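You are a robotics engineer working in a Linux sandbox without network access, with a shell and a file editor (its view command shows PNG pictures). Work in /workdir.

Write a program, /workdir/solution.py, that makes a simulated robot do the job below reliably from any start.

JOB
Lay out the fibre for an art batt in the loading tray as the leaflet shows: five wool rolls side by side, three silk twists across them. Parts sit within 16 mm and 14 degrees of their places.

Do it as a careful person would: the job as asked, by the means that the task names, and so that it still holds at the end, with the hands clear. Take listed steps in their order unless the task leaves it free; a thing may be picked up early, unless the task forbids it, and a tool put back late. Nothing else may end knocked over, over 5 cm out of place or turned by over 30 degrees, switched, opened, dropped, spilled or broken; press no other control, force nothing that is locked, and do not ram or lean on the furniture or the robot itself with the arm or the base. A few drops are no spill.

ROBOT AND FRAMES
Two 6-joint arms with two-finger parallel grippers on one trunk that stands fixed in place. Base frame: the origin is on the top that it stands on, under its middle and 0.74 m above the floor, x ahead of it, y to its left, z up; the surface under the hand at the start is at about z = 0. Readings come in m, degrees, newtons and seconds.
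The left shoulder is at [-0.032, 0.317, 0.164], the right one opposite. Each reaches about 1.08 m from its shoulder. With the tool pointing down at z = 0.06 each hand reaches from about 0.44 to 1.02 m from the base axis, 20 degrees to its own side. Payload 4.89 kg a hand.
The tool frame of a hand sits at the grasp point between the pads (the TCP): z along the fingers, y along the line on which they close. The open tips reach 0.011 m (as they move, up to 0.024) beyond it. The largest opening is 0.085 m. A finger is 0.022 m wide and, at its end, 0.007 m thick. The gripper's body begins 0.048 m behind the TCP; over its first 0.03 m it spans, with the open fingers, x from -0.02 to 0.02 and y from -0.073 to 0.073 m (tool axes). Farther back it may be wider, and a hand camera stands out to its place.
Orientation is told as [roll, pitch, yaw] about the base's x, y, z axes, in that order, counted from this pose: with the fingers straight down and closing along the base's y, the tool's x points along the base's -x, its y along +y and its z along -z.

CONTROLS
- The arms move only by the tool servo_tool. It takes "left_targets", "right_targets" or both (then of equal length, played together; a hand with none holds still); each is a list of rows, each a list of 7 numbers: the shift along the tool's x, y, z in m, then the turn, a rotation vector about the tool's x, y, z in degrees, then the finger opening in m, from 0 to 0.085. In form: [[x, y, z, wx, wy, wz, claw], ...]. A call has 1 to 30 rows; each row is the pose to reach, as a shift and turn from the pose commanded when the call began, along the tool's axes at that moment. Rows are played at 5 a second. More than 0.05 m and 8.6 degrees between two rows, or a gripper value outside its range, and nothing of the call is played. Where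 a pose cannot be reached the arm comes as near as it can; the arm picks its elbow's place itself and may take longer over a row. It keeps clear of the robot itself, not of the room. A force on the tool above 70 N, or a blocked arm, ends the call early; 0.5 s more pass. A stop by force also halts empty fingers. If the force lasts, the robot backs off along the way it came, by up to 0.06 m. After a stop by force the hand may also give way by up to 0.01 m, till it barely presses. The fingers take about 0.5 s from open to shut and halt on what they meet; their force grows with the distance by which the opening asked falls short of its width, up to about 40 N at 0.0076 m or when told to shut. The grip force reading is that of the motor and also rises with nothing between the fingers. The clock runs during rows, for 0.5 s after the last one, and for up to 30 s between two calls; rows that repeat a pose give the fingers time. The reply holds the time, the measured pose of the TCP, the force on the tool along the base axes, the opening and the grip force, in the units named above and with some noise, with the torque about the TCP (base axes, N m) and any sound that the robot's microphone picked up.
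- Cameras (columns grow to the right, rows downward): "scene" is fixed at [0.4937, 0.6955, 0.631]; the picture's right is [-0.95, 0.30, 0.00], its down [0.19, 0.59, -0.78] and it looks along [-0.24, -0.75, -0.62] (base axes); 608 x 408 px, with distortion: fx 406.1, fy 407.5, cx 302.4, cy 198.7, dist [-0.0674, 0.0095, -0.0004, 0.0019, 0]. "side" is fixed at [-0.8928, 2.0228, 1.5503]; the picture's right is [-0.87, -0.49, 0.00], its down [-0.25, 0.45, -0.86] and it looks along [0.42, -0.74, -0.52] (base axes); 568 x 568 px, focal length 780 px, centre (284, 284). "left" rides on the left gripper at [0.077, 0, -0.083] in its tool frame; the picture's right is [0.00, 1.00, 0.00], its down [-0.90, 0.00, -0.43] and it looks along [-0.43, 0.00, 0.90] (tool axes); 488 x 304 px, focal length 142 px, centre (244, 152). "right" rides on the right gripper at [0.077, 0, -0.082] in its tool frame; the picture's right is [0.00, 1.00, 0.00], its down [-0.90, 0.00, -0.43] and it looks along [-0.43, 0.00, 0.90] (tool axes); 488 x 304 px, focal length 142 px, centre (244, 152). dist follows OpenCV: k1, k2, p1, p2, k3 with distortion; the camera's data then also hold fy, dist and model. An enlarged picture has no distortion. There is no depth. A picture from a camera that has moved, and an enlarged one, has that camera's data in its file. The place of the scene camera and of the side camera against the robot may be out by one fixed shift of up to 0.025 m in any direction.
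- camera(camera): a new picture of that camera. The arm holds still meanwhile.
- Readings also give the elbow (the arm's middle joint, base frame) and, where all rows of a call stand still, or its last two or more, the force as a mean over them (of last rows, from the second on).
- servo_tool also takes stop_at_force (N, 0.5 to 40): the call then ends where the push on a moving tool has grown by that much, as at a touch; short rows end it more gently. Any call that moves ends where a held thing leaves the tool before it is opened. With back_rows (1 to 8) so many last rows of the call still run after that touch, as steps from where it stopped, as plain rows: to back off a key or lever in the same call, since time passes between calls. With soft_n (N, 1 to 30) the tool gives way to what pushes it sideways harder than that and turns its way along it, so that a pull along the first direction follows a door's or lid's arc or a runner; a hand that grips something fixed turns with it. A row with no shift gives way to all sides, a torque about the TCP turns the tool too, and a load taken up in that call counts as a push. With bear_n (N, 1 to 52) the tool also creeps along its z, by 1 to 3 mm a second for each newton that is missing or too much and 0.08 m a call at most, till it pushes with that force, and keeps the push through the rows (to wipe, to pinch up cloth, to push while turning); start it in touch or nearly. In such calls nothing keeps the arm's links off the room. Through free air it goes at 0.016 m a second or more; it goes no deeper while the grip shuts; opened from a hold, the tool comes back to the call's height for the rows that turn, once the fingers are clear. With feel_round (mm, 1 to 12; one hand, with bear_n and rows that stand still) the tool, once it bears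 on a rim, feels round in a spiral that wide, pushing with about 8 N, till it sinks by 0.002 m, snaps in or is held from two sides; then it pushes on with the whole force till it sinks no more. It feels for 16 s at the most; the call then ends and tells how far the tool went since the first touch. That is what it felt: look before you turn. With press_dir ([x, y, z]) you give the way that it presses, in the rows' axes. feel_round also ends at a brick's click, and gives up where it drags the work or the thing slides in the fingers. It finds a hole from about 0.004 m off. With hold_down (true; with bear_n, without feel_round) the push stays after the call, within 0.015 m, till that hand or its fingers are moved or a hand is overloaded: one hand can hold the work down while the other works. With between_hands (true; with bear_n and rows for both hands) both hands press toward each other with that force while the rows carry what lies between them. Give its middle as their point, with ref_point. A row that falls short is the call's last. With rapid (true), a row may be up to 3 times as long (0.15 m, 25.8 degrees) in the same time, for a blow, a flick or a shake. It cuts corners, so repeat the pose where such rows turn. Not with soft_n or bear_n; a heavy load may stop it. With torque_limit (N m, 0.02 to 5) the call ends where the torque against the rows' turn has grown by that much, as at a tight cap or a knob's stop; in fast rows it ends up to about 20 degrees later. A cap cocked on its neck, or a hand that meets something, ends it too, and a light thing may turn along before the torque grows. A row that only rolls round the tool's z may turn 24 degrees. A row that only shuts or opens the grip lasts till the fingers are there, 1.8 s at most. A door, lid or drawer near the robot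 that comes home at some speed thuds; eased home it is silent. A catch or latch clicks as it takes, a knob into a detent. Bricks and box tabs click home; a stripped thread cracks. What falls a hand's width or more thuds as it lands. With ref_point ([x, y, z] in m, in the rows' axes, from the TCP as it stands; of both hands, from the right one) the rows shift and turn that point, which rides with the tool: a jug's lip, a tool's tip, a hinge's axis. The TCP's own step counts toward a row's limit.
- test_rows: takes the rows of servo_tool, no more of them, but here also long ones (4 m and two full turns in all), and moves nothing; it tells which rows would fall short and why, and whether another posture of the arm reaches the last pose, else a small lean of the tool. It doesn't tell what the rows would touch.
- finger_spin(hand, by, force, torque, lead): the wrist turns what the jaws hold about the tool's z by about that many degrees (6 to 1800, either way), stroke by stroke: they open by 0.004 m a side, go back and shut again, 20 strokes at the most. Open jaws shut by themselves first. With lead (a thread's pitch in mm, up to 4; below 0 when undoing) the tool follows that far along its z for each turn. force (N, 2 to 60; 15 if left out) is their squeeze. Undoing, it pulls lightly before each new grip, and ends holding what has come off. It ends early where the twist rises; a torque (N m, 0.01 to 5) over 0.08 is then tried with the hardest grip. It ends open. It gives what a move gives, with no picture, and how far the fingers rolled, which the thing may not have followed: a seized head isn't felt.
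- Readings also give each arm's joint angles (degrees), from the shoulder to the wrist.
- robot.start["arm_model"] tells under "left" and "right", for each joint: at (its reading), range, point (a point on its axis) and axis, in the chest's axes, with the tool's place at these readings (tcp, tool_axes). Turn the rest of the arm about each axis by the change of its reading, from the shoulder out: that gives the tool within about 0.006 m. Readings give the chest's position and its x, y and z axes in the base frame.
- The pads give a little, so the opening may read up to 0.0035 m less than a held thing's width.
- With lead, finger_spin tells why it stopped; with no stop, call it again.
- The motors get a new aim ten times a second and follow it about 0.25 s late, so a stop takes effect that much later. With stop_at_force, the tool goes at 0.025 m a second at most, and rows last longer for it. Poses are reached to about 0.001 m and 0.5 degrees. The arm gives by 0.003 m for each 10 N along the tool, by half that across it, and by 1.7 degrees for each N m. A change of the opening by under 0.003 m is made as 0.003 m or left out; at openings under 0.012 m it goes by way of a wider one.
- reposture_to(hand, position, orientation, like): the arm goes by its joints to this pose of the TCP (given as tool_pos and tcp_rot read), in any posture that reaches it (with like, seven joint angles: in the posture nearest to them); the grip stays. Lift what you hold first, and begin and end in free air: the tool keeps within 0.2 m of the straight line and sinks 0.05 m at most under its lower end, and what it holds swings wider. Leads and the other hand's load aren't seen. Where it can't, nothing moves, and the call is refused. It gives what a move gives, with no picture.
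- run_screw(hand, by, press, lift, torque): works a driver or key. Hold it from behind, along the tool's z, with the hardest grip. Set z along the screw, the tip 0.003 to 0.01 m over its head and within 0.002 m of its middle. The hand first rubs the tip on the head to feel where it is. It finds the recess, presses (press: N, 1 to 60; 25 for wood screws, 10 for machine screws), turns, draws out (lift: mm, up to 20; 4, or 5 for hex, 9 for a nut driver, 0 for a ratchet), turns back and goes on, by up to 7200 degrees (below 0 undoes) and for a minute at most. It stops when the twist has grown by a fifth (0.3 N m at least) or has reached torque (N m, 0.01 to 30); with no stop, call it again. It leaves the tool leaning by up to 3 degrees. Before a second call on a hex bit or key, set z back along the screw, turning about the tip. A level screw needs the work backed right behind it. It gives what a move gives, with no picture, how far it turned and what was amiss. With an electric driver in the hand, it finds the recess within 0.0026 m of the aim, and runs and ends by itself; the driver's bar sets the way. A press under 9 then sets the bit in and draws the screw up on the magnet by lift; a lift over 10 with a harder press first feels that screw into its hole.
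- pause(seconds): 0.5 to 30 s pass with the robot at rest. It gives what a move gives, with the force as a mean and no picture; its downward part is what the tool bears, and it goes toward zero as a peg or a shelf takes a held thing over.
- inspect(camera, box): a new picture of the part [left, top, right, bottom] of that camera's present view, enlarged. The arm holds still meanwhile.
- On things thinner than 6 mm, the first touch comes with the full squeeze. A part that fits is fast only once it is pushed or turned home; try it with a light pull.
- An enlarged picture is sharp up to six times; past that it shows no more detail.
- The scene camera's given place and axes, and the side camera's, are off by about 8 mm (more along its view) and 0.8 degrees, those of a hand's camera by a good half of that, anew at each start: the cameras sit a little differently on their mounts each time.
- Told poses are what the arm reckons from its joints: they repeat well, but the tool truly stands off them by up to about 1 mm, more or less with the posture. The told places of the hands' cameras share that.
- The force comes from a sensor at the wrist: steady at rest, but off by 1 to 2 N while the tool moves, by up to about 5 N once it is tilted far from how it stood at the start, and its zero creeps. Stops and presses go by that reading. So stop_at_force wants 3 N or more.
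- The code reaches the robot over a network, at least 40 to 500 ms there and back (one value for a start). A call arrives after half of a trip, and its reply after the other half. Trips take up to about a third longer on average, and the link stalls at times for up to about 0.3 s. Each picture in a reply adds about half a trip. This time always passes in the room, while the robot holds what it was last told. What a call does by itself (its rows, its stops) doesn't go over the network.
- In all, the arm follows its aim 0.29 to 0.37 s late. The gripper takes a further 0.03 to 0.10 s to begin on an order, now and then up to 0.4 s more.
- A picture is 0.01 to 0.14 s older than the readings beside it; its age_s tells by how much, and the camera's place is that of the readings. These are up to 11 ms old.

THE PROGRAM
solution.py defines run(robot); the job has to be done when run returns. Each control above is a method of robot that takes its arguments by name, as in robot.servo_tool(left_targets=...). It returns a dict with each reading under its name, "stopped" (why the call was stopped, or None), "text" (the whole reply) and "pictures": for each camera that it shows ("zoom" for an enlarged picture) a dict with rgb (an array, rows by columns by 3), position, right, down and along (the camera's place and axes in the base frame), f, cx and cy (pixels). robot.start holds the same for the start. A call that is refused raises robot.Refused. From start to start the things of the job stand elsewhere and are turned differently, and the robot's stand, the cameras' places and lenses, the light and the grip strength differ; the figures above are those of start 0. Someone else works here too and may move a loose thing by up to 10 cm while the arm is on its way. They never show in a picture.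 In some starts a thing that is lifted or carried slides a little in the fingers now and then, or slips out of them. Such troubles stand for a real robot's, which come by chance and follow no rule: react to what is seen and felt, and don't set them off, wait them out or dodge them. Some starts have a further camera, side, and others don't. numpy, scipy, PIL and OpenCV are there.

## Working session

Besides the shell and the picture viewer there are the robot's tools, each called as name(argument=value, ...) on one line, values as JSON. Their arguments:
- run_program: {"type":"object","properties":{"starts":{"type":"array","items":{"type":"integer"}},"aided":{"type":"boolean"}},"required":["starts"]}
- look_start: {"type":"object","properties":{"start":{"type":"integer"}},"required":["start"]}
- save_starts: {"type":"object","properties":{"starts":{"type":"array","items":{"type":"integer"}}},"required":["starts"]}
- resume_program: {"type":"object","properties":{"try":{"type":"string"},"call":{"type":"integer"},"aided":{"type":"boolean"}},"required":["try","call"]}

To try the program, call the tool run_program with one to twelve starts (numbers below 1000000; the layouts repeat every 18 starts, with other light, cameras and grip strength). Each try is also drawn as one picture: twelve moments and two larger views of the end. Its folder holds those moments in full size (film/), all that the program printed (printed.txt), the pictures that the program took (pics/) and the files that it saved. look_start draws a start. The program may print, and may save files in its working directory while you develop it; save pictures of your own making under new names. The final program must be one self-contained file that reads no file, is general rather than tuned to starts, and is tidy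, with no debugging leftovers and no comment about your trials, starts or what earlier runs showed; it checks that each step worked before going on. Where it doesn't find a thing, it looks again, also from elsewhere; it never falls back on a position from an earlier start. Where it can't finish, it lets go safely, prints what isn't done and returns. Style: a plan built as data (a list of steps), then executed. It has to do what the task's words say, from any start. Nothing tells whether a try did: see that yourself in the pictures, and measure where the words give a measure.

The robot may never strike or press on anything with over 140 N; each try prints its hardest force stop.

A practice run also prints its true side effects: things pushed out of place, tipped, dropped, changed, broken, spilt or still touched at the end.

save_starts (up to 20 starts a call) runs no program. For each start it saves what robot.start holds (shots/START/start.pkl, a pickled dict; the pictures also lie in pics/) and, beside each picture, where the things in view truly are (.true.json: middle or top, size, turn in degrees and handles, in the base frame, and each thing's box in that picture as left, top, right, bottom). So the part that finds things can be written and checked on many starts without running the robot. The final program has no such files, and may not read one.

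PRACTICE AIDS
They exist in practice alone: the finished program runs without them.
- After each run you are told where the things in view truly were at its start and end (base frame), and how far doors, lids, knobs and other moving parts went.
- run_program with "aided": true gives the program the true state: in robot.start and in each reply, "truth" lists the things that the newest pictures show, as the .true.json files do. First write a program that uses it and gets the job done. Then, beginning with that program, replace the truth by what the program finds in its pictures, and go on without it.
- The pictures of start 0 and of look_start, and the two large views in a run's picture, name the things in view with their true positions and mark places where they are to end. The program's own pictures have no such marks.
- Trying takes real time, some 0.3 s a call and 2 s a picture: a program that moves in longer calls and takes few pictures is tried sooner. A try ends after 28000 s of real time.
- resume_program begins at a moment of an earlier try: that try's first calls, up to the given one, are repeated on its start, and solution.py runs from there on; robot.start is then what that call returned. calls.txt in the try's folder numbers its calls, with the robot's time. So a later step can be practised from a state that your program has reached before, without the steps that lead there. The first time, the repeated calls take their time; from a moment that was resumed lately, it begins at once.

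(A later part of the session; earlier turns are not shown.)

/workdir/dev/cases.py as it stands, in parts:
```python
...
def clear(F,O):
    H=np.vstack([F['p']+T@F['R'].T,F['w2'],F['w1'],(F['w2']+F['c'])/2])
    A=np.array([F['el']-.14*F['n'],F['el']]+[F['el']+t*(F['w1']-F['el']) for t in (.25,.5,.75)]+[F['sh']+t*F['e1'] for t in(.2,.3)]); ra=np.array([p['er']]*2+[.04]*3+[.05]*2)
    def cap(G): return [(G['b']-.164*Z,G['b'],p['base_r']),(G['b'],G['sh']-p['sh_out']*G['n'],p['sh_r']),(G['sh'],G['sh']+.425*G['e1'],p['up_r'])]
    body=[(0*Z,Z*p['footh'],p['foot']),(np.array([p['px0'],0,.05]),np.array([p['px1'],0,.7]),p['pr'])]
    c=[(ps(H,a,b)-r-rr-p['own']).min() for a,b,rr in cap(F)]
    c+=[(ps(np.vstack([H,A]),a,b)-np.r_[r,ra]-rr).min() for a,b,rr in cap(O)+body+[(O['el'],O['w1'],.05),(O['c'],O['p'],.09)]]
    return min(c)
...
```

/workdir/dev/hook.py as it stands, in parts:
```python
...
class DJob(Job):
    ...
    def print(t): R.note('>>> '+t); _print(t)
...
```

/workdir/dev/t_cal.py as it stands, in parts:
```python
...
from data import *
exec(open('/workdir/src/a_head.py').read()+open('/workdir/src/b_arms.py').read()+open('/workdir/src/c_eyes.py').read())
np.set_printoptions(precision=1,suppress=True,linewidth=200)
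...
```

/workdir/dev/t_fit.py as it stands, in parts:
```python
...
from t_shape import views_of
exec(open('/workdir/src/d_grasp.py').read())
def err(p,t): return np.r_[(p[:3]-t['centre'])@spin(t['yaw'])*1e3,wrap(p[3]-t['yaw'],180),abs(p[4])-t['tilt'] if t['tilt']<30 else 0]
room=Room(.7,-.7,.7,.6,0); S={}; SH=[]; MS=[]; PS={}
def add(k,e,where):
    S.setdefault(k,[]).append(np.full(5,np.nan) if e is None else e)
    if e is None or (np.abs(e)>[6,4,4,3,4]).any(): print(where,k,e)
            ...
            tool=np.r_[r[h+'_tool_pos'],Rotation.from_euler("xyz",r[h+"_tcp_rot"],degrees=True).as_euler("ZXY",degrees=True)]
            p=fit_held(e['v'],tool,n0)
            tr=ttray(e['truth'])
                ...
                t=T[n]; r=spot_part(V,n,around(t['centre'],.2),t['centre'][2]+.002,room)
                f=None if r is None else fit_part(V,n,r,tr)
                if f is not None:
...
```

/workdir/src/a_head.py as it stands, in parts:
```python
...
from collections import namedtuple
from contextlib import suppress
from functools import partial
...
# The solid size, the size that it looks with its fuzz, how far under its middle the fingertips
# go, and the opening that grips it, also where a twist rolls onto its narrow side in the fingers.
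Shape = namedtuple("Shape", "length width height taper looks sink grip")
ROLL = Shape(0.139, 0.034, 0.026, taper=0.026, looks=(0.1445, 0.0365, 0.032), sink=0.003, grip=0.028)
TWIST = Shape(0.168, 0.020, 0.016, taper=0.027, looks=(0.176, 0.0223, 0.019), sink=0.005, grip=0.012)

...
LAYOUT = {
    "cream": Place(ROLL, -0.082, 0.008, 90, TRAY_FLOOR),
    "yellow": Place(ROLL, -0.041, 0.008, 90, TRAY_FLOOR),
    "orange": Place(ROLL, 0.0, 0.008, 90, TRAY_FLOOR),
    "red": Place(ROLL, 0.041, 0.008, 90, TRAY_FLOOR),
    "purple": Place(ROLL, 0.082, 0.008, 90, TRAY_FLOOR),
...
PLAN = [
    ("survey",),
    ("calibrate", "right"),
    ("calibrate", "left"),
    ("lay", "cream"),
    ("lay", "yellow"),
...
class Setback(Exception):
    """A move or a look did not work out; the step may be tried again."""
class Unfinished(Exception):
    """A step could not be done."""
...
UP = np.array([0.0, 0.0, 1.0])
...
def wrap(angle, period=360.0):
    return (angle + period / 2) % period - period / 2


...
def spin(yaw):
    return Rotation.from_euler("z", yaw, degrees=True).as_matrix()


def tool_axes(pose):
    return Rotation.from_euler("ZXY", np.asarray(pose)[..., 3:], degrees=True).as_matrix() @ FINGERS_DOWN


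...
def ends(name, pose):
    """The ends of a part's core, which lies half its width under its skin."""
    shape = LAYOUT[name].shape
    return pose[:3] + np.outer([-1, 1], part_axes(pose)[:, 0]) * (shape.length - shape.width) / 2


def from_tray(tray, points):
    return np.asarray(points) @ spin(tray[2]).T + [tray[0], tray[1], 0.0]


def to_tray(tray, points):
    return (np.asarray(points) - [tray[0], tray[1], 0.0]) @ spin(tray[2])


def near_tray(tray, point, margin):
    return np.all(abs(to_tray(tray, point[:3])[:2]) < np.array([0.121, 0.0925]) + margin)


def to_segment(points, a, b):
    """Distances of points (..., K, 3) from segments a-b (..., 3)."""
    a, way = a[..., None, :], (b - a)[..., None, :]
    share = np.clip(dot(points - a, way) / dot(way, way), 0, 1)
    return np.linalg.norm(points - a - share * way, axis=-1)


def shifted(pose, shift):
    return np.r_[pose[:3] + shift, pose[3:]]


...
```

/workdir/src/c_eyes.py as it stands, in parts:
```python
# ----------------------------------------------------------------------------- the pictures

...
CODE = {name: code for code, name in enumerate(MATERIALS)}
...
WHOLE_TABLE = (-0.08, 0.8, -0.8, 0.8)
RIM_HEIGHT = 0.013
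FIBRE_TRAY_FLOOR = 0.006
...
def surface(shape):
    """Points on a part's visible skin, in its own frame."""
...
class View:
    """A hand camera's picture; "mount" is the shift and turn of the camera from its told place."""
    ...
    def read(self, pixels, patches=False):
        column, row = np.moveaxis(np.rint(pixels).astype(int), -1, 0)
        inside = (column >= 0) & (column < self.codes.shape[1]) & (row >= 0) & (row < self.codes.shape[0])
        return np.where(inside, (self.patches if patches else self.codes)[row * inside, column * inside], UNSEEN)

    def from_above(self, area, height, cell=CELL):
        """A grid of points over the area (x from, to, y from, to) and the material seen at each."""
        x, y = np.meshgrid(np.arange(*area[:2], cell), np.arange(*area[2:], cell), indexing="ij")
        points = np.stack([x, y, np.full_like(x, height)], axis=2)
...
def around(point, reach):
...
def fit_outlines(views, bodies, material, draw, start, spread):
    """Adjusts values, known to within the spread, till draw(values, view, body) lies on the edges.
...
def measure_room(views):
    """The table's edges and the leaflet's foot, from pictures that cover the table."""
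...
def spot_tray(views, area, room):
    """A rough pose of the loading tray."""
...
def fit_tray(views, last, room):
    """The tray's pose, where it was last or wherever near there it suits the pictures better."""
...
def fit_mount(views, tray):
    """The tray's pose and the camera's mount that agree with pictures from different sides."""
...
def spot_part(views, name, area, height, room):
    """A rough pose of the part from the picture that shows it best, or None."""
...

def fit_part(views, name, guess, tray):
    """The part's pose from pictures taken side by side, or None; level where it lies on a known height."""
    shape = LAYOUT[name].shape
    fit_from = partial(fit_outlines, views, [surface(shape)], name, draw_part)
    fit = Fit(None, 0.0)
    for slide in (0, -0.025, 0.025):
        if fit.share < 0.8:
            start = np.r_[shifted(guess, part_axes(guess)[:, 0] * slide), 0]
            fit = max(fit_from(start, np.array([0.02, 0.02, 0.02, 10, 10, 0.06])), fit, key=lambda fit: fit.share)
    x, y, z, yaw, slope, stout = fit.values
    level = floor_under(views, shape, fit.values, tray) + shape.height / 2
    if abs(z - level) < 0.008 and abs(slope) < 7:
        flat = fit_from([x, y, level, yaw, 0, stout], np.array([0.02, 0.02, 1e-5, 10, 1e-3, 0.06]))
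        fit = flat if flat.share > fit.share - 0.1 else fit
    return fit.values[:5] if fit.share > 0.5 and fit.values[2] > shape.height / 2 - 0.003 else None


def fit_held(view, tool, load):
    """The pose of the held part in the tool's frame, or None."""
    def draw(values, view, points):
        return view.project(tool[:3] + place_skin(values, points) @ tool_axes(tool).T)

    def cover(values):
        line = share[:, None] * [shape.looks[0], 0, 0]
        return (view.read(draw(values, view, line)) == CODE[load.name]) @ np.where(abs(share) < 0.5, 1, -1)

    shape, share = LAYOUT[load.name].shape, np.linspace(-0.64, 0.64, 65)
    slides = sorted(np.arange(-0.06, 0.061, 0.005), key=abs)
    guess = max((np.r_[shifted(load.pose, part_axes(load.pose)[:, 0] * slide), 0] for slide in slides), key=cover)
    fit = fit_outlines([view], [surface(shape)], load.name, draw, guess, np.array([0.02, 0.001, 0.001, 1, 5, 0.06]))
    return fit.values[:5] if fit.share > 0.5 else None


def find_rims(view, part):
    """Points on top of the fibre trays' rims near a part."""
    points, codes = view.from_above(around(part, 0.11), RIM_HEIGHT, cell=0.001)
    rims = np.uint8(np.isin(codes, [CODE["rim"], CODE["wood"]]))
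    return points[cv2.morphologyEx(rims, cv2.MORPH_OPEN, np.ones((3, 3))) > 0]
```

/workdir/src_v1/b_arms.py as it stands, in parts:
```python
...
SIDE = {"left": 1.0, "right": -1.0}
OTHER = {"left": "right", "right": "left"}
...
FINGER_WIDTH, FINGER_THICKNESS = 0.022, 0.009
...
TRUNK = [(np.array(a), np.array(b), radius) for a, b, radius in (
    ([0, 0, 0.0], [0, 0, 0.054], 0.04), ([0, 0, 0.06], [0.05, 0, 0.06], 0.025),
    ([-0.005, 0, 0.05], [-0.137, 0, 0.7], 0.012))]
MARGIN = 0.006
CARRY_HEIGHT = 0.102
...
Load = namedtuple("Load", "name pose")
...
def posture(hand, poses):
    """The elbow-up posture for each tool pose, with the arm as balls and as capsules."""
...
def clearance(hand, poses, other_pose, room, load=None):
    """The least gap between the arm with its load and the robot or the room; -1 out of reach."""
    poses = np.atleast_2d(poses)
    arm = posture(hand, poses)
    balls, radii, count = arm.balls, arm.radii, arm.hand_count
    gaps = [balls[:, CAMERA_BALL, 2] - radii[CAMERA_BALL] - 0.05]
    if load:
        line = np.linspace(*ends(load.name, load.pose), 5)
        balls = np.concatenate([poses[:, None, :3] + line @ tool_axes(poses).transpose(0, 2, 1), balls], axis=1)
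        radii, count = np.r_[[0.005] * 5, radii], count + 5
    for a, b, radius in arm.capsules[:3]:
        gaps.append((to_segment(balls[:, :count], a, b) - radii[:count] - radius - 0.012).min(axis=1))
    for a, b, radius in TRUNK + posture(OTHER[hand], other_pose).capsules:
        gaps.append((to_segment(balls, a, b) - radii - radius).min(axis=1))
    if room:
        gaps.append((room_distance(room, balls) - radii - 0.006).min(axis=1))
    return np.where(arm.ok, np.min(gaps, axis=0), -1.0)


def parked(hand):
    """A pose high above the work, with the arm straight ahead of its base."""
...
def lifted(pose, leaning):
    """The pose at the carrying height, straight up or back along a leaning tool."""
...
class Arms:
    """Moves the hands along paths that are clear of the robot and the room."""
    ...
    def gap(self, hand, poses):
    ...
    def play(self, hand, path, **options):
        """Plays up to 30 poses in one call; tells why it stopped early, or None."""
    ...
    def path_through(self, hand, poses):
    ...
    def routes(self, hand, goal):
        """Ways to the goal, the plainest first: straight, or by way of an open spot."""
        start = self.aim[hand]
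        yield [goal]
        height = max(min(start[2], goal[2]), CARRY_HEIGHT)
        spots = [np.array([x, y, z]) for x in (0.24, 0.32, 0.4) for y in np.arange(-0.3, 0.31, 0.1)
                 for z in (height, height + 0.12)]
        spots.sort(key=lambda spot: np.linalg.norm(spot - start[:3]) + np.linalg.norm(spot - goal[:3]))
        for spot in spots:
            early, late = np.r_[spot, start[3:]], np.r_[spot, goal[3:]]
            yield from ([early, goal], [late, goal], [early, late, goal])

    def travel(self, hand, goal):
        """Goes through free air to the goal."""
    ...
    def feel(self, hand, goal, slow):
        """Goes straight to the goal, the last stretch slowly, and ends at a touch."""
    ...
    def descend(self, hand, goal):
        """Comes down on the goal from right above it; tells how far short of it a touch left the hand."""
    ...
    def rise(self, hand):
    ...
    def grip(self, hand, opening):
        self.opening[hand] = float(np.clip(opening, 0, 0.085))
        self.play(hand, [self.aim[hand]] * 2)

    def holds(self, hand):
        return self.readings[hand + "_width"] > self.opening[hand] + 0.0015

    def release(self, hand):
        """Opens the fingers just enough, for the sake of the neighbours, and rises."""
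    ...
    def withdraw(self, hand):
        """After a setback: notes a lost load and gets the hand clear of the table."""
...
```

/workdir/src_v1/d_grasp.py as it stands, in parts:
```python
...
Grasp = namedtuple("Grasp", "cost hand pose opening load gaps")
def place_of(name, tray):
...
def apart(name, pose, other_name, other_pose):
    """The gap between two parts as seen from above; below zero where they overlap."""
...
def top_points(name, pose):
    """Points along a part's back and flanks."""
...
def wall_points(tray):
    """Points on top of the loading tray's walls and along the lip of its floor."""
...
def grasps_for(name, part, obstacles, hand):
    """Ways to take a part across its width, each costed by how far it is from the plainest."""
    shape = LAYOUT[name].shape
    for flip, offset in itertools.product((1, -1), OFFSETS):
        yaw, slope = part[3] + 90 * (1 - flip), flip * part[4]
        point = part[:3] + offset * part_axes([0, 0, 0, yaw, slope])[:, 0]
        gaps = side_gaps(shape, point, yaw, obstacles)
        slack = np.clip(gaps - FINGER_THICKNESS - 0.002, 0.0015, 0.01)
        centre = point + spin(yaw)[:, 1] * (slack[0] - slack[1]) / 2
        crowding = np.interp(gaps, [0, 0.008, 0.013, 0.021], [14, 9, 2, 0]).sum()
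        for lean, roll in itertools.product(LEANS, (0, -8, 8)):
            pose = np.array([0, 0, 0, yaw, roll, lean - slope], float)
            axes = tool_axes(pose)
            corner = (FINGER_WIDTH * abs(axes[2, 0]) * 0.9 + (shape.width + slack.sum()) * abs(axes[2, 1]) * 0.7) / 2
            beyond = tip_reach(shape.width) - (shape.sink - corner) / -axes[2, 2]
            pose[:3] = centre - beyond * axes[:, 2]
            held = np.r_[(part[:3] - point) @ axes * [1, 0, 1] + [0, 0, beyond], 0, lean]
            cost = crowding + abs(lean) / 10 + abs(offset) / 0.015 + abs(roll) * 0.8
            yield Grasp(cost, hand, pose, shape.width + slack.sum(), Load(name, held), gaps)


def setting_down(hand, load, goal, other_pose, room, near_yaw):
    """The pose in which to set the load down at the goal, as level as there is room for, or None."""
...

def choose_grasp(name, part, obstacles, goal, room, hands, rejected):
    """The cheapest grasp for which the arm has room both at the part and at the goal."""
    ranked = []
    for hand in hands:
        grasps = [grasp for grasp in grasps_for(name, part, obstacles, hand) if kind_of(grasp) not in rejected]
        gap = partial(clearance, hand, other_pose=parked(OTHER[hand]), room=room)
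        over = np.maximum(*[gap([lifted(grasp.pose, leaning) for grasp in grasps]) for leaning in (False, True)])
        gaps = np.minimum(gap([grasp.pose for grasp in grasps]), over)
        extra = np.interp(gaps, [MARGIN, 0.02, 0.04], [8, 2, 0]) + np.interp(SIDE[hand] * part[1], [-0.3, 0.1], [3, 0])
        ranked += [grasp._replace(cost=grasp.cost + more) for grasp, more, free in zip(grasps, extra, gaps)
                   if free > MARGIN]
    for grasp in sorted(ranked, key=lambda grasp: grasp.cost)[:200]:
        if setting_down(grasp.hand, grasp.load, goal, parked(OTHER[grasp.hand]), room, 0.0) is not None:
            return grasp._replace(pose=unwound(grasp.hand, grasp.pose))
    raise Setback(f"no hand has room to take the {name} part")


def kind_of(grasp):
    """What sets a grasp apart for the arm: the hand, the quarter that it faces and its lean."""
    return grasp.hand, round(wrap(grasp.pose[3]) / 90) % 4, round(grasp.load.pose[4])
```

run_program(starts=[2], aided=true)

```text
start 2: the program ran to its end; ended at 73 s after 92 calls; force stops 0; side effects: none; picture: runs/012_start2/film.png
truly, at the start (base frame, m): white loading tray middle [0.316, 0.042, 0.017], turned 32.0 degrees; cream wool roll middle [0.412, 0.317, 0.019], turned -10.0 degrees; yellow wool roll middle [0.39, -0.206, 0.019], turned -5.0 degrees; orange wool roll middle [0.423, 0.467, 0.019], turned -4.0 degrees; red wool roll middle [0.401, -0.299, 0.019], turned 1.0 degrees; purple wool roll middle [0.313, 0.399, 0.019], turned 2.0 degrees; teal silk twist middle [0.258, -0.273, 0.014], turned -90.0 degrees; pink silk twist middle [0.208, 0.407, 0.014], turned -95.0 degrees; blue silk twist middle [0.192, -0.245, 0.014], turned -86.0 degrees; art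 batt leaflet middle [0.639, 0.009, 0.133], turned -92.0 degrees; second fibre tray middle [0.313, -0.274, 0.007], turned -92.0 degrees
truly, at the end (base frame, m): white loading tray middle [0.316, 0.042, 0.017], turned 32.0 degrees; cream wool roll middle [0.412, 0.317, 0.019], turned -10.0 degrees; yellow wool roll middle [0.39, -0.206, 0.019], turned -5.0 degrees; orange wool roll middle [0.423, 0.467, 0.019], turned -4.0 degrees; red wool roll middle [0.401, -0.299, 0.019], turned 1.0 degrees; purple wool roll middle [0.313, 0.399, 0.019], turned 2.0 degrees; teal silk twist middle [0.258, -0.273, 0.014], turned -90.0 degrees; pink silk twist middle [0.208, 0.407, 0.014], turned -95.0 degrees; blue silk twist middle [0.192, -0.245, 0.014], turned -86.0 degrees
 would meet the other arm gap before 0.007 at -0.002
left 0 [ 0.216 -0.222  0.03 ] the arm would meet the other arm gap before 0.009 at -0.000
left 0 [ 0.11 -0.15  0.11] the arm would meet the other arm gap before -0.002 at -0.009
left 0 [ 0.03 -0.15  0.03] the arm would meet the robot's bod gap before 0.004 at 0.006
left 90 [ 0.204 -0.42   0.11 ] the arm would meet the other arm gap before -0.004 at -0.009
left 90 [ 0.214 -0.42   0.03 ] the arm would meet the robot's bod gap before 0.007 at 0.001
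left 90 [ 0.2   -0.315  0.11 ] the arm would meet the other arm gap before -0.000 at -0.007
left 90 [ 0.186 -0.317  0.03 ] the arm would meet the other arm gap before 0.014 at 0.008
left 90 [ 0.189 -0.23   0.11 ] the arm would meet the other arm gap before 0.002 at -0.007
left 90 [ 0.179 -0.232  0.03 ] the arm would meet the other arm gap before 0.017 at 0.007
left 90 [ 0.09 -0.15  0.11] the arm would meet the other arm gap before 0.012 at 0.009
left 90 [ 0.09 -0.15  0.03] the arm would meet the other arm gap before 0.009 at 0.006
left 180 [ 0.188 -0.42   0.11 ] the arm would meet the other arm gap before 0.013 at 0.008
left 180 [ 0.198 -0.42   0.03 ] the arm would meet the robot's bod gap before 0.021 at 0.016
left 180 [ 0.186 -0.317  0.11 ] the arm would meet the other arm gap before 0.017 at 0.011
left 180 [ 0.193 -0.316  0.03 ] the arm would meet the other arm gap before 0.020 at 0.014
left 180 [ 0.179 -0.232  0.11 ] the arm would meet the other arm gap before 0.019 at 0.010
left 180 [ 0.179 -0.232  0.03 ] the arm would meet the other arm gap before 0.017 at 0.007
left 180 [ 0.11 -0.15  0.11] the arm would meet the other arm gap before -0.002 at -0.009
left 180 [ 0.03 -0.15  0.03] the arm would meet the robot's bod gap before 0.004 at 0.006
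left -90 [ 0.204 -0.42   0.11 ] the arm would meet the other arm gap before -0.004 at -0.009
left -90 [ 0.214 -0.42   0.03 ] the arm would meet the robot's bod gap before 0.007 at 0.001
left -90 [ 0.2   -0.315  0.11 ] the arm would meet the other arm gap before -0.000 at -0.007
left -90 [ 0.186 -0.317  0.03 ] the arm would meet the other arm gap before 0.014 at 0.008
left -90 [ 0.189 -0.23   0.11 ] the arm would meet the other arm gap before 0.002 at -0.007
left -90 [ 0.17  -0.235  0.03 ] the arm would meet the other arm gap before 0.007 at -0.002
left -90 [ 0.13 -0.15  0.11] the arm would meet the other arm gap before 0.005 at -0.003
left -90 [ 0.14 -0.15  0.03] the arm would meet the other arm gap before 0.006 at -0.002
```

```bash
cd /workdir && python - <<'E'
def edit(p,*pairs):
    s=open(p).read()
    for a,b in pairs:
        assert s.count(a)==1,(p,a,s.count(a))
        s=s.replace(a,b)
    open(p,'w').write(s)
edit('src/a_head.py',
('''# go, and the opening that grips it, also where a twist rolls onto its narrow side in the fingers.''','''# go, and the opening that grips it; a twist squashes between the fingers.'''),
('looks=(0.1445, 0.0365, 0.032)','looks=(0.145, 0.039, 0.033)'),
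('taper=0.027, looks=(0.176, 0.0223, 0.019), sink=0.005, grip=0.012','taper=0.024, looks=(0.1748, 0.0225, 0.0185), sink=0.005, grip=0.007'))
edit('src/b_arms.py',
('''    for a, b, radius in TRUNK + posture(OTHER[hand], other_pose).capsules:
        gaps.append((to_segment(balls, a, b) - radii - radius).min(axis=1))
''','''    for a, b, radius in TRUNK:
        gaps.append((to_segment(balls, a, b) - radii - radius).min(axis=1))
    for a, b, radius in posture(OTHER[hand], other_pose).capsules:
        gaps.append((to_segment(balls, a, b) - radii - radius - 0.008).min(axis=1))
'''),
('''        start = self.aim[hand]
        if start[2] < CARRY_HEIGHT - 0.005:
            path = self.path_through(hand, [shifted(start, UP * 0.012), shifted(start, UP * 0.025), self.over(hand, start)])
            if self.play(hand, path):
''','''        """Goes up to the carrying height, gently at first."""
        start = self.aim[hand]
        if start[2] < CARRY_HEIGHT - 0.005:
            route = [shifted(start, UP * 0.012), shifted(start, UP * 0.025), self.over(hand, start)]
            if self.play(hand, self.path_through(hand, route)):
'''),
('''        self.opening[hand] = float(np.clip(opening, 0, 0.085))
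        self.play(hand, [self.aim[hand]] * 2)
''','''        """Moves the fingers, once more if the call ends early as a soft part gives way."""
        self.opening[hand] = float(np.clip(opening, 0, 0.085))
        if self.play(hand, [self.aim[hand]] * 2):
            self.play(hand, [self.aim[hand]] * 2)
'''),
('''"_width"] > self.opening[hand] + 0.0015''','''"_width"] > self.opening[hand] + 0.002'''))
edit('src/c_eyes.py',
("def fit_held(view, tool, load):","def fit_held(view, tool, load, opening):"),
('''    fit = fit_outlines([view], [surface(shape)], load.name, draw, guess, np.array([0.02, 0.001, 0.001, 1, 5, 0.06]))
''','''    skin = surface(shape) * [1, (opening + 0.001) / shape.width, 1]
    fit = fit_outlines([view], [skin], load.name, draw, guess, np.array([0.02, 0.001, 0.001, 1, 5, 0.06]))
'''),
('''def fit_part(views, name, guess, tray):
    """The part's pose from pictures taken side by side, or None; level where it lies on a known height."""
''','''def fit_part(views, name, guesses, tray):
    """The part's pose from pictures taken side by side, or None; level where it lies on a known height."""
'''),
('''    for slide in (0, -0.025, 0.025):
        if fit.share < 0.8:
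''','''    for slide, guess in itertools.product((0, -0.025, 0.025), guesses):
        if fit.share < 0.85:
'''),
('''def find_rims(view, part):
    """Points on top of the fibre trays' rims near a part."""
    points, codes = view.from_above(around(part, 0.11), RIM_HEIGHT, cell=0.001)
    rims = np.uint8(np.isin(codes, [CODE["rim"], CODE["wood"]]))
    return points[cv2.morphologyEx(rims, cv2.MORPH_OPEN, np.ones((3, 3))) > 0]
''','''def find_rims(view, name, part):
    """Points on top of the fibre trays' rims near a part."""
    points, codes = view.from_above(around(part, 0.11), RIM_HEIGHT, cell=0.001)
    wooden = np.uint8(np.isin(codes, [CODE["rim"], CODE["wood"]]))
    rims = points[cv2.morphologyEx(wooden, cv2.MORPH_OPEN, np.ones((3, 3))) > 0]
    return rims[to_segment(rims, *ends(name, part)) > LAYOUT[name].shape.width / 2 + 0.001]
'''))
edit('src/d_grasp.py',
("corner = (FINGER_WIDTH * abs(axes[2, 0]) * 0.9 + (shape.width + slack.sum()) * abs(axes[2, 1]) * 0.7) / 2","corner = 0.57 * FINGER_WIDTH * abs(axes[2, 0]) + 0.35 * opening * abs(axes[2, 1])"),
('''        centre = point + spin(yaw)[:, 1] * (slack[0] - slack[1]) / 2
''','''        centre, opening = point + spin(yaw)[:, 1] * (slack[0] - slack[1]) / 2, shape.width + slack.sum()
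'''),
("Grasp(cost, hand, pose, shape.width + slack.sum(), Load","Grasp(cost, hand, pose, opening, Load"),
('''def choose_grasp(name, part, obstacles, goal, room, hands, rejected):
    """The cheapest grasp for which the arm has room both at the part and at the goal."""
    ranked = []
    for hand in hands:
        grasps = [grasp for grasp in grasps_for(name, part, obstacles, hand) if kind_of(grasp) not in rejected]
''','''def likeness(grasp, other):
    """From 0 to 3: whether two grasps share the hand, also the way that it faces, and also its lean."""
    facing = abs(wrap(grasp.pose[3] - other.pose[3])) < 45
    return np.cumprod([grasp.hand == other.hand, facing, grasp.load.pose[4] == other.load.pose[4]]).sum()


def choose_grasp(name, part, obstacles, goal, room, failed):
    """The cheapest grasp, unlike those that failed, for which the arm has room at the part and at the goal."""
    ranked = []
    for hand in SIDE:
        grasps = list(grasps_for(name, part, obstacles, hand))
'''),
('''        ranked += [grasp._replace(cost''','''        extra += [2 * sum(likeness(grasp, other) for other in failed) for grasp in grasps]
        ranked += [grasp._replace(cost'''),
('''

def kind_of(grasp):
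    """What sets a grasp apart for the arm: the hand, the quarter that it faces and its lean."""
    return grasp.hand, round(wrap(grasp.pose[3]) / 90) % 4, round(grasp.load.pose[4])
''',''))
edit('dev/t_fit.py',("p=fit_held(e['v'],tool,n0)","p=fit_held(e['v'],tool,n0,r[h+'_width'])"),("fit_part(V,n,r,tr)","fit_part(V,n,([place_of(n,tr)] if e['tag']!='approach' else [])+[r],tr)"))
E
cat > src/e_job.py <<'E'
# -------------------------------------------------------------------------------- the steps

MOST_SETBACKS, MOST_MOVES = 10, 30
# Where a hand looks from to see the table, as for the left one: first always, then if need be.
OUTLOOKS = [(0.33, 0.27, 0.3, 0, 0, 0), (0.29, 0.03, 0.3, 0, 0, 25)]
FURTHER_OUTLOOKS = [(0.42, 0.36, 0.38, 0, 0, 20), (0.42, 0.1, 0.34, 0, 0, 5), (0.22, 0.0, 0.22, 0, 0, 30)]


class Job:
    """What is known of the table, and the steps of the plan."""

    def __init__(self, robot):
        self.robot = robot
        self.arms = Arms(robot)
        self.mounts = {hand: np.zeros(6) for hand in SIDE}
        self.hand = "left"
        self.overview = []
        self.tray = None
        self.parts = {}
        self.vacated = {}
        self.laid = set()
        self.tray_checked = True
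        self.failed_grasps = []

    def attempt(self, step, *arguments):
        """Repeats a step till it tells that it is done."""
        setbacks = 0
        for _ in range(MOST_MOVES):
            try:
                if getattr(self, step)(*arguments):
                    return
            except (Setback, self.robot.Refused) as setback:
                print(f"{step}: {setback}")
                self.arms.withdraw(self.hand)
                setbacks += 1
                if setbacks == MOST_SETBACKS:
                    break
        raise Unfinished(" ".join((step, *arguments)))

    # Looking

    def park(self, hand):
        if np.abs(self.arms.aim[hand] - parked(hand))[:3].max() > 0.01:
            self.hand = hand
            self.arms.travel(hand, parked(hand))

    def take_turn(self, hand):
        """Makes this the working hand, with the other arm out of its way."""
        self.park(OTHER[hand])
        self.hand = hand

    def look(self):
        return View(self.robot.camera(camera=self.hand)["pictures"][self.hand], self.mounts[self.hand])

    def look_from(self, choices):
        """Takes a picture from the first of these poses that has room."""
        for pose in choices:
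            if self.arms.gap(self.hand, pose)[0] > MARGIN:
                self.arms.travel(self.hand, pose)
                return self.look()
        raise Setback(f"the {self.hand} hand has no room to look")

    def survey(self, outlooks=OUTLOOKS):
        """Looks over the whole table with both hands."""
        self.overview = []
        for hand in (self.hand, OTHER[self.hand]):
            self.take_turn(hand)
            for outlook in outlooks:
                pose = np.array(outlook) * [1, SIDE[hand], 1, SIDE[hand], SIDE[hand], 1]
                if self.arms.gap(hand, pose)[0] > MARGIN:
                    self.overview.append(self.look_from([pose]))
        self.read_overview()
        return True

    def read_overview(self):
        self.arms.room = room = measure_room(self.overview)
        self.move_tray(spot_tray(self.overview, WHOLE_TABLE, room))
        for name, place in LAYOUT.items():
            if name not in self.laid:
                height = FIBRE_TRAY_FLOOR + place.shape.height / 2
                self.parts[name] = spot_part(self.overview, name, WHOLE_TABLE, height, room)

    def move_tray(self, tray):
        """Notes the tray's new pose; what is laid in it has gone along."""
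        for name in self.laid:
            pose = self.parts[name]
            middle = from_tray(tray, to_tray(self.tray, pose[:3]))
            self.parts[name] = np.r_[middle, pose[3] + tray[2] - self.tray[2], pose[4]]
        self.tray = tray

    def over_tray(self, yaw, height, across=0.0):
        """Poses from which a camera sees the whole tray, the nearest to that yaw first."""
        for turn, ahead in itertools.product((0, 20, -20, 45, -45, 180, 160, -160), (0.035, 0.0)):
            yield np.r_[np.r_[self.tray[:2], height] + spin(yaw + turn) @ [ahead, across, 0], yaw + turn, 0, 0]

    def calibrate(self, hand):
        """Learns how the hand's camera truly sits, from pictures of the tray from two sides."""
        self.take_turn(hand)
        middle = posture(hand, np.r_[self.tray[:2], 0.17, 0, 0, 0]).spin[0]
        views = []
        for turn, height in ((-75, 0.18), (75, 0.18), (75, 0.12)):
            views.append(self.look_from(self.over_tray(middle + turn, height)))
            self.tray = spot_tray(views[-1:], around(self.tray, 0.3), self.arms.room)
        fit = fit_mount(views, self.tray)
        if fit.share < 0.55:
            raise Setback(f"the {hand} camera's pictures of the tray disagree")
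        self.mounts[hand][:] = fit.values[3:]
        self.read_overview()
        self.tray = fit.values[:3]
        return True

    def sight(self, name, views, near):
        """Notes the part's pose if the pictures show it at or about a pose; tells whether they do."""
        rough = spot_part(views, name, around(near, 0.22), near[2], self.arms.room)
        pose = None if rough is None else fit_part(views, name, [near, rough], self.tray)
        if pose is not None:
            self.parts[name] = pose
        return pose is not None

    def search(self, name):
        """Looks for a part all over the table, if need be also from further places."""
        self.tray_checked = False
        for outlooks in (OUTLOOKS, OUTLOOKS + FURTHER_OUTLOOKS):
            self.survey(outlooks)
            if self.parts[name] is not None:
                return
        raise Setback(f"the {name} part is nowhere in sight")

    def check_tray(self):
        """Notes which parts are in their places; where one seems not to be, looks from the other end too."""
        facing = self.arms.aim[self.hand][3]
        found = set()
        for yaw in sorted((self.tray[2] + 90, self.tray[2] - 90), key=lambda yaw: abs(wrap(yaw - facing))):
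            views = [self.look_from(self.over_tray(yaw, 0.16, across)) for across in (-0.035, 0.035)]
            self.move_tray(fit_tray(views, self.tray, self.arms.room))
            seen = [name for name in LAYOUT if name not in found and self.sight(name, views, place_of(name, self.tray))]
            found.update(filter(self.in_place, seen))
            if self.laid <= found:
                break
        self.laid, self.tray_checked = found, True

    def in_place(self, name):
        """Whether the part is well within the job's limits; one under others is left sooner."""
        miss = self.parts[name] - place_of(name, self.tray)
        shift, turn = (0.013, 11) if self.lying_on(name) else (0.01, 8)
        level = abs(miss[2]) < 0.01 and abs(miss[4]) < 11
        return level and np.hypot(*miss[:2]) < shift and abs(wrap(miss[3], 180)) < turn

    def others(self, name):
        return [(other, pose) for other, pose in self.parts.items() if other != name and pose is not None]

    def lying_on(self, name):
        pose = self.parts[name]
        return [other for other, above in self.others(name)
                if above[2] > pose[2] + 0.008 and apart(name, pose, other, above) < -0.004]

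    # Handling

    def plan_grasp(self, name, goal, *rims):
        obstacles = np.vstack([wall_points(self.tray), *rims, *(top_points(*other) for other in self.others(name))])
        return choose_grasp(name, self.parts[name], obstacles, goal, self.arms.room, self.failed_grasps)

    def look_over(self, grasp):
        """Two pictures with the open hand: from beside where the grasp begins, and from there."""
        self.take_turn(grasp.hand)
        self.arms.opening[self.hand] = grasp.opening
        over = self.arms.over(self.hand, grasp.pose)
        _, across, along = tool_axes(over).T
        beside = [shifted(over, across * side - along * back)
                  for side in (0.06, -0.06, 0.04, -0.04, 0.02, -0.02, 0) for back in (0.03, 0.01)]
        return [self.look_from(beside), self.look_from([over])]

    def approach(self, name, goal):
        """Brings a hand over the part; gives the grasp that two pictures from there agree on."""
        grasp = self.plan_grasp(name, goal)
        for _ in range(4):
            with self.trying(grasp):
                views = self.look_over(grasp)
            agreed = self.sight(name, views, self.parts[name])
            if not agreed and not self.sight(name, views[1:], self.parts[name]):
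                self.parts[name] = None
                raise Setback(f"the {name} part is not where it was")
            for other, pose in self.others(name):
                if apart(name, self.parts[name], other, pose) < 0.15:
                    self.sight(other, views, pose)
            grasp = self.plan_grasp(name, goal, find_rims(views[-1], name, self.parts[name]))
            way = self.arms.over(grasp.hand, grasp.pose)[:3] - self.arms.aim[grasp.hand][:3]
            if agreed and np.linalg.norm(way) < 0.05:
                return grasp
        raise Setback(f"the {name} part cannot be made out")

    @contextmanager
    def trying(self, grasp):
        """Remembers a grasp that meets with a setback, so that the next one differs."""
        try:
            yield
        except Setback:
            self.failed_grasps.append(grasp)
            raise

    def pick(self, name, goal):
        arms, shape = self.arms, LAYOUT[name].shape
        grasp = self.approach(name, goal)
        if near_tray(self.tray, self.parts[name], 0.05):
            self.tray_checked = False
        with self.trying(grasp):
            arms.opening[self.hand] = grasp.opening
            arms.travel(self.hand, arms.over(self.hand, grasp.pose))
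            if arms.descend(self.hand, grasp.pose) > shape.sink:
                self.nudge(grasp)
                raise Setback(f"a finger found no room beside the {name} part")
            arms.grip(self.hand, shape.grip)
            if not arms.holds(self.hand):
                arms.grip(self.hand, grasp.opening)
                raise Setback(f"the fingers missed the {name} part")
        self.failed_grasps.clear()
        self.vacated.setdefault(name, self.parts[name])
        self.laid.discard(name)
        arms.load[self.hand] = grasp.load
        arms.rise(self.hand)

    def nudge(self, grasp):
        """Draws the part away from what stopped the finger beside it."""
        if grasp.gaps.min() < FINGER_THICKNESS + 0.004 and grasp.gaps.max() > 0.03:
            away = spin(grasp.pose[3])[:, 1] * np.sign(grasp.gaps[0] - grasp.gaps[1])
            self.arms.feel(self.hand, shifted(self.arms.aim[self.hand], away * 0.022 + UP * 0.0005), 0.022)

    def check_load(self):
        """Makes sure that the part is still held, and sees how it lies between the fingers."""
        arms, load = self.arms, self.arms.load[self.hand]
        if not arms.holds(self.hand):
            raise Setback(f"the {load.name} part has slipped out")
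        view = self.look()
        pose = fit_held(view, arms.pose(self.hand), load, arms.readings[self.hand + "_width"])
        if pose is not None:
            arms.load[self.hand] = Load(load.name, pose)
        return view

    def put(self, goal):
        """Sets the held part down at the pose that goal() gives; it may move with the tray."""
        arms, hand = self.arms, self.hand
        name = arms.load[hand].name
        self.check_load()
        self.tray_checked = False
        for _ in range(5):
            pose = setting_down(hand, arms.load[hand], goal(), arms.aim[OTHER[hand]], arms.room, arms.aim[hand][3])
            if pose is None:
                raise Setback(f"the {hand} hand has no room to set the {name} part down")
            over = lifted(pose, False)
            if np.linalg.norm(over[:3] - arms.aim[hand][:3]) < 0.012 and np.abs(over - arms.aim[hand])[3:].max() < 6:
                break
            arms.travel(hand, over)
            view = self.check_load()
            if near_tray(self.tray, over, 0.03):
                self.move_tray(fit_tray([view], self.tray, arms.room))
        else:
            raise Setback(f"the {name} part does not come to rest over its place")
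        if arms.descend(hand, pose) > 0.016 and arms.holds(hand):
            raise Setback(f"something is in the way of the {name} part")
        self.parts[name] = goal()
        if self.in_place(name):
            self.laid.add(name)
        arms.release(hand)

    def spare_place(self, name):
        """A spot, left by some part, where this one can wait."""
        for owner, pose in self.vacated.items():
            spot = np.r_[pose[:2], pose[2] + (LAYOUT[name].shape.height - LAYOUT[owner].shape.height) / 2, pose[3], 0]
            free = all(apart(name, spot, *other) > 0.012 for other in self.others(name))
            if free and not near_tray(self.tray, spot, 0.09):
                return spot
        raise Setback(f"there is no spare place for the {name} part")

    def in_the_way(self, name):
        """The parts that lie on this one or on its place, and twists that would keep a roll from it."""
        goal = place_of(name, self.tray)
        found = [other for other, pose in self.others(name) if apart(name, goal, other, pose) < -0.006
                 and (other not in self.laid or LAYOUT[other].rest > LAYOUT[name].rest)]
        return found + (self.lying_on(name) if self.parts[name] is not None else [])

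    def next_to_move(self, name):
        """The topmost part that keeps this one from its place, or else this one."""
        blockers = self.in_the_way(name)
        while blockers:
            name = max(blockers, key=lambda other: self.parts[other][2])
            blockers = self.lying_on(name)
        return name

    def lay(self, name):
        """One move towards having this part, and all before it, in place; tells when they are."""
        load = self.arms.load[self.hand]
        if not (self.tray_checked or load):
            self.check_tray()
        order = list(LAYOUT)
        due = next((part for part in order[:order.index(name) + 1] if part not in self.laid), None)
        if due is None and not load:
            return True
        moved = load.name if load else self.next_to_move(due)
        if not load and self.parts[moved] is None:
            self.search(moved)
            return False
        spot = None if moved == due and not self.in_the_way(due) else self.spare_place(moved)

        def goal():
            return place_of(moved, self.tray) if spot is None else spot

        if not load:
            self.pick(moved, goal())
        self.put(goal)
        return False

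    def review(self):
        """Looks at the whole layout once more, and takes the hands away."""
        self.tray_checked = False
        if not self.lay(list(LAYOUT)[-1]):
            return False
        self.park(self.hand)
        return True

    def give_up(self):
        """Sets down what is held, right where the hand is, and takes the hand away."""
        arms, hand = self.arms, self.hand
        try:
            if arms.load[hand]:
                arms.descend(hand, np.r_[arms.aim[hand][:2], 0.02, arms.aim[hand][3:]])
                arms.release(hand)
            self.park(hand)
        except (Setback, self.robot.Refused) as setback:
            print(f"while letting go: {setback}")


def run(robot):
    job = Job(robot)
    try:
        for step in PLAN:
            job.attempt(*step)
    except Unfinished as step:
        job.give_up()
        missing = ", ".join(name for name in LAYOUT if name not in job.laid)
        print(f"Stopped at '{step}'. Not in place: {missing or 'none'}.")
    else:
        print("All eight parts lie in their places.")
E
sed -i 's/^from contextlib import suppress/from contextlib import contextmanager, suppress/' src/a_head.py
cat src/*.py dev/hook.py > solution.py; cat src/*.py | awk 'length>120' ; python -m pyflakes solution.py 2>&1 | head; cd dev;  python t_fit.py '010_*' 2>&1 | tail -32 | head -16
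```

```text
python3.13: No module named pyflakes
('rt40', 30) held roll [-0.9  0.9 -5.9 -0.3  4.8]
('rt40', 31) held roll [-1.3  1.1 -5.7 -0.3 -0.7]
('rt41', 37) held roll [-0.3 -0.2  4.8  0.   1.2]
('rt41', 48) held twist [-4.5 -0.9 -6.6  0.4 -0.1]
('rt41', 55) held twist [1.5 1.5 5.6 0.1 1.5]
app roll 32 none 0 mean [ 0.4  0.3 -0.1 -0.1 -0.1] sd [1.3 0.9 0.3 0.4 0.3] max [2.7 2.3 1.  0.8 1. ]
app twist 44 none 0 mean [-0.6 -0.2 -0.4 -0.1  0. ] sd [0.8 0.8 0.8 0.4 0.1] max [2.3 1.7 2.8 0.9 0.6]
che roll 243 none 0 mean [ 0.3 -0.1  0.  -0.1  0. ] sd [1.1 0.7 0.1 0.7 0.2] max [3.6 2.4 1.  2.6 2.4]
che twist 63 none 0 mean [ 0.2 -0.  -0.2 -0.   0.1] sd [1.  0.9 0.8 0.5 0.3] max [2.2 1.8 3.4 1.3 1.7]
held roll 61 none 0 mean [ 0.  -0.1 -0.  -0.2  0.2] sd [0.9 0.9 1.4 0.4 1.1] max [2.8 2.3 5.9 1.6 4.8]
held twist 36 none 0 mean [ 0.  -0.  -0.5 -0.  -0.1] sd [1.2 0.7 2.1 0.3 1.5] max [4.5 1.7 6.6 0.8 2.8]
puttray 50 none 0 mean [ 0.7 -0.2  0.  -0.2  0. ] sd [0.8 0.8 0.  0.3 0. ] max [2.1 2.  0.  0.7 0. ]
tray 62 none 0 mean [ 0.6 -0.2  0.  -0.2  0. ] sd [0.6 0.6 0.  0.3 0. ] max [1.9 1.4 0.  0.7 0. ]
put share [67.5 71.6 80.9 85.3]
mount share [81.  83.8 86.9 88.4]
('app', 'blue') 17 [93.4 93.7 95.2 98.4] stout [-0.4  3.3  6.1]
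```

```bash
cd /workdir && sed -i 's/if arms.descend(hand, pose) > 0.016 and arms.holds(hand):/if arms.descend(hand, pose) > 0.03 and arms.holds(hand):/' src/e_job.py && cat src/*.py dev/hook.py > solution.py && python -c "import ast;ast.parse(open('solution.py').read())"
```

```text
(no output)
```

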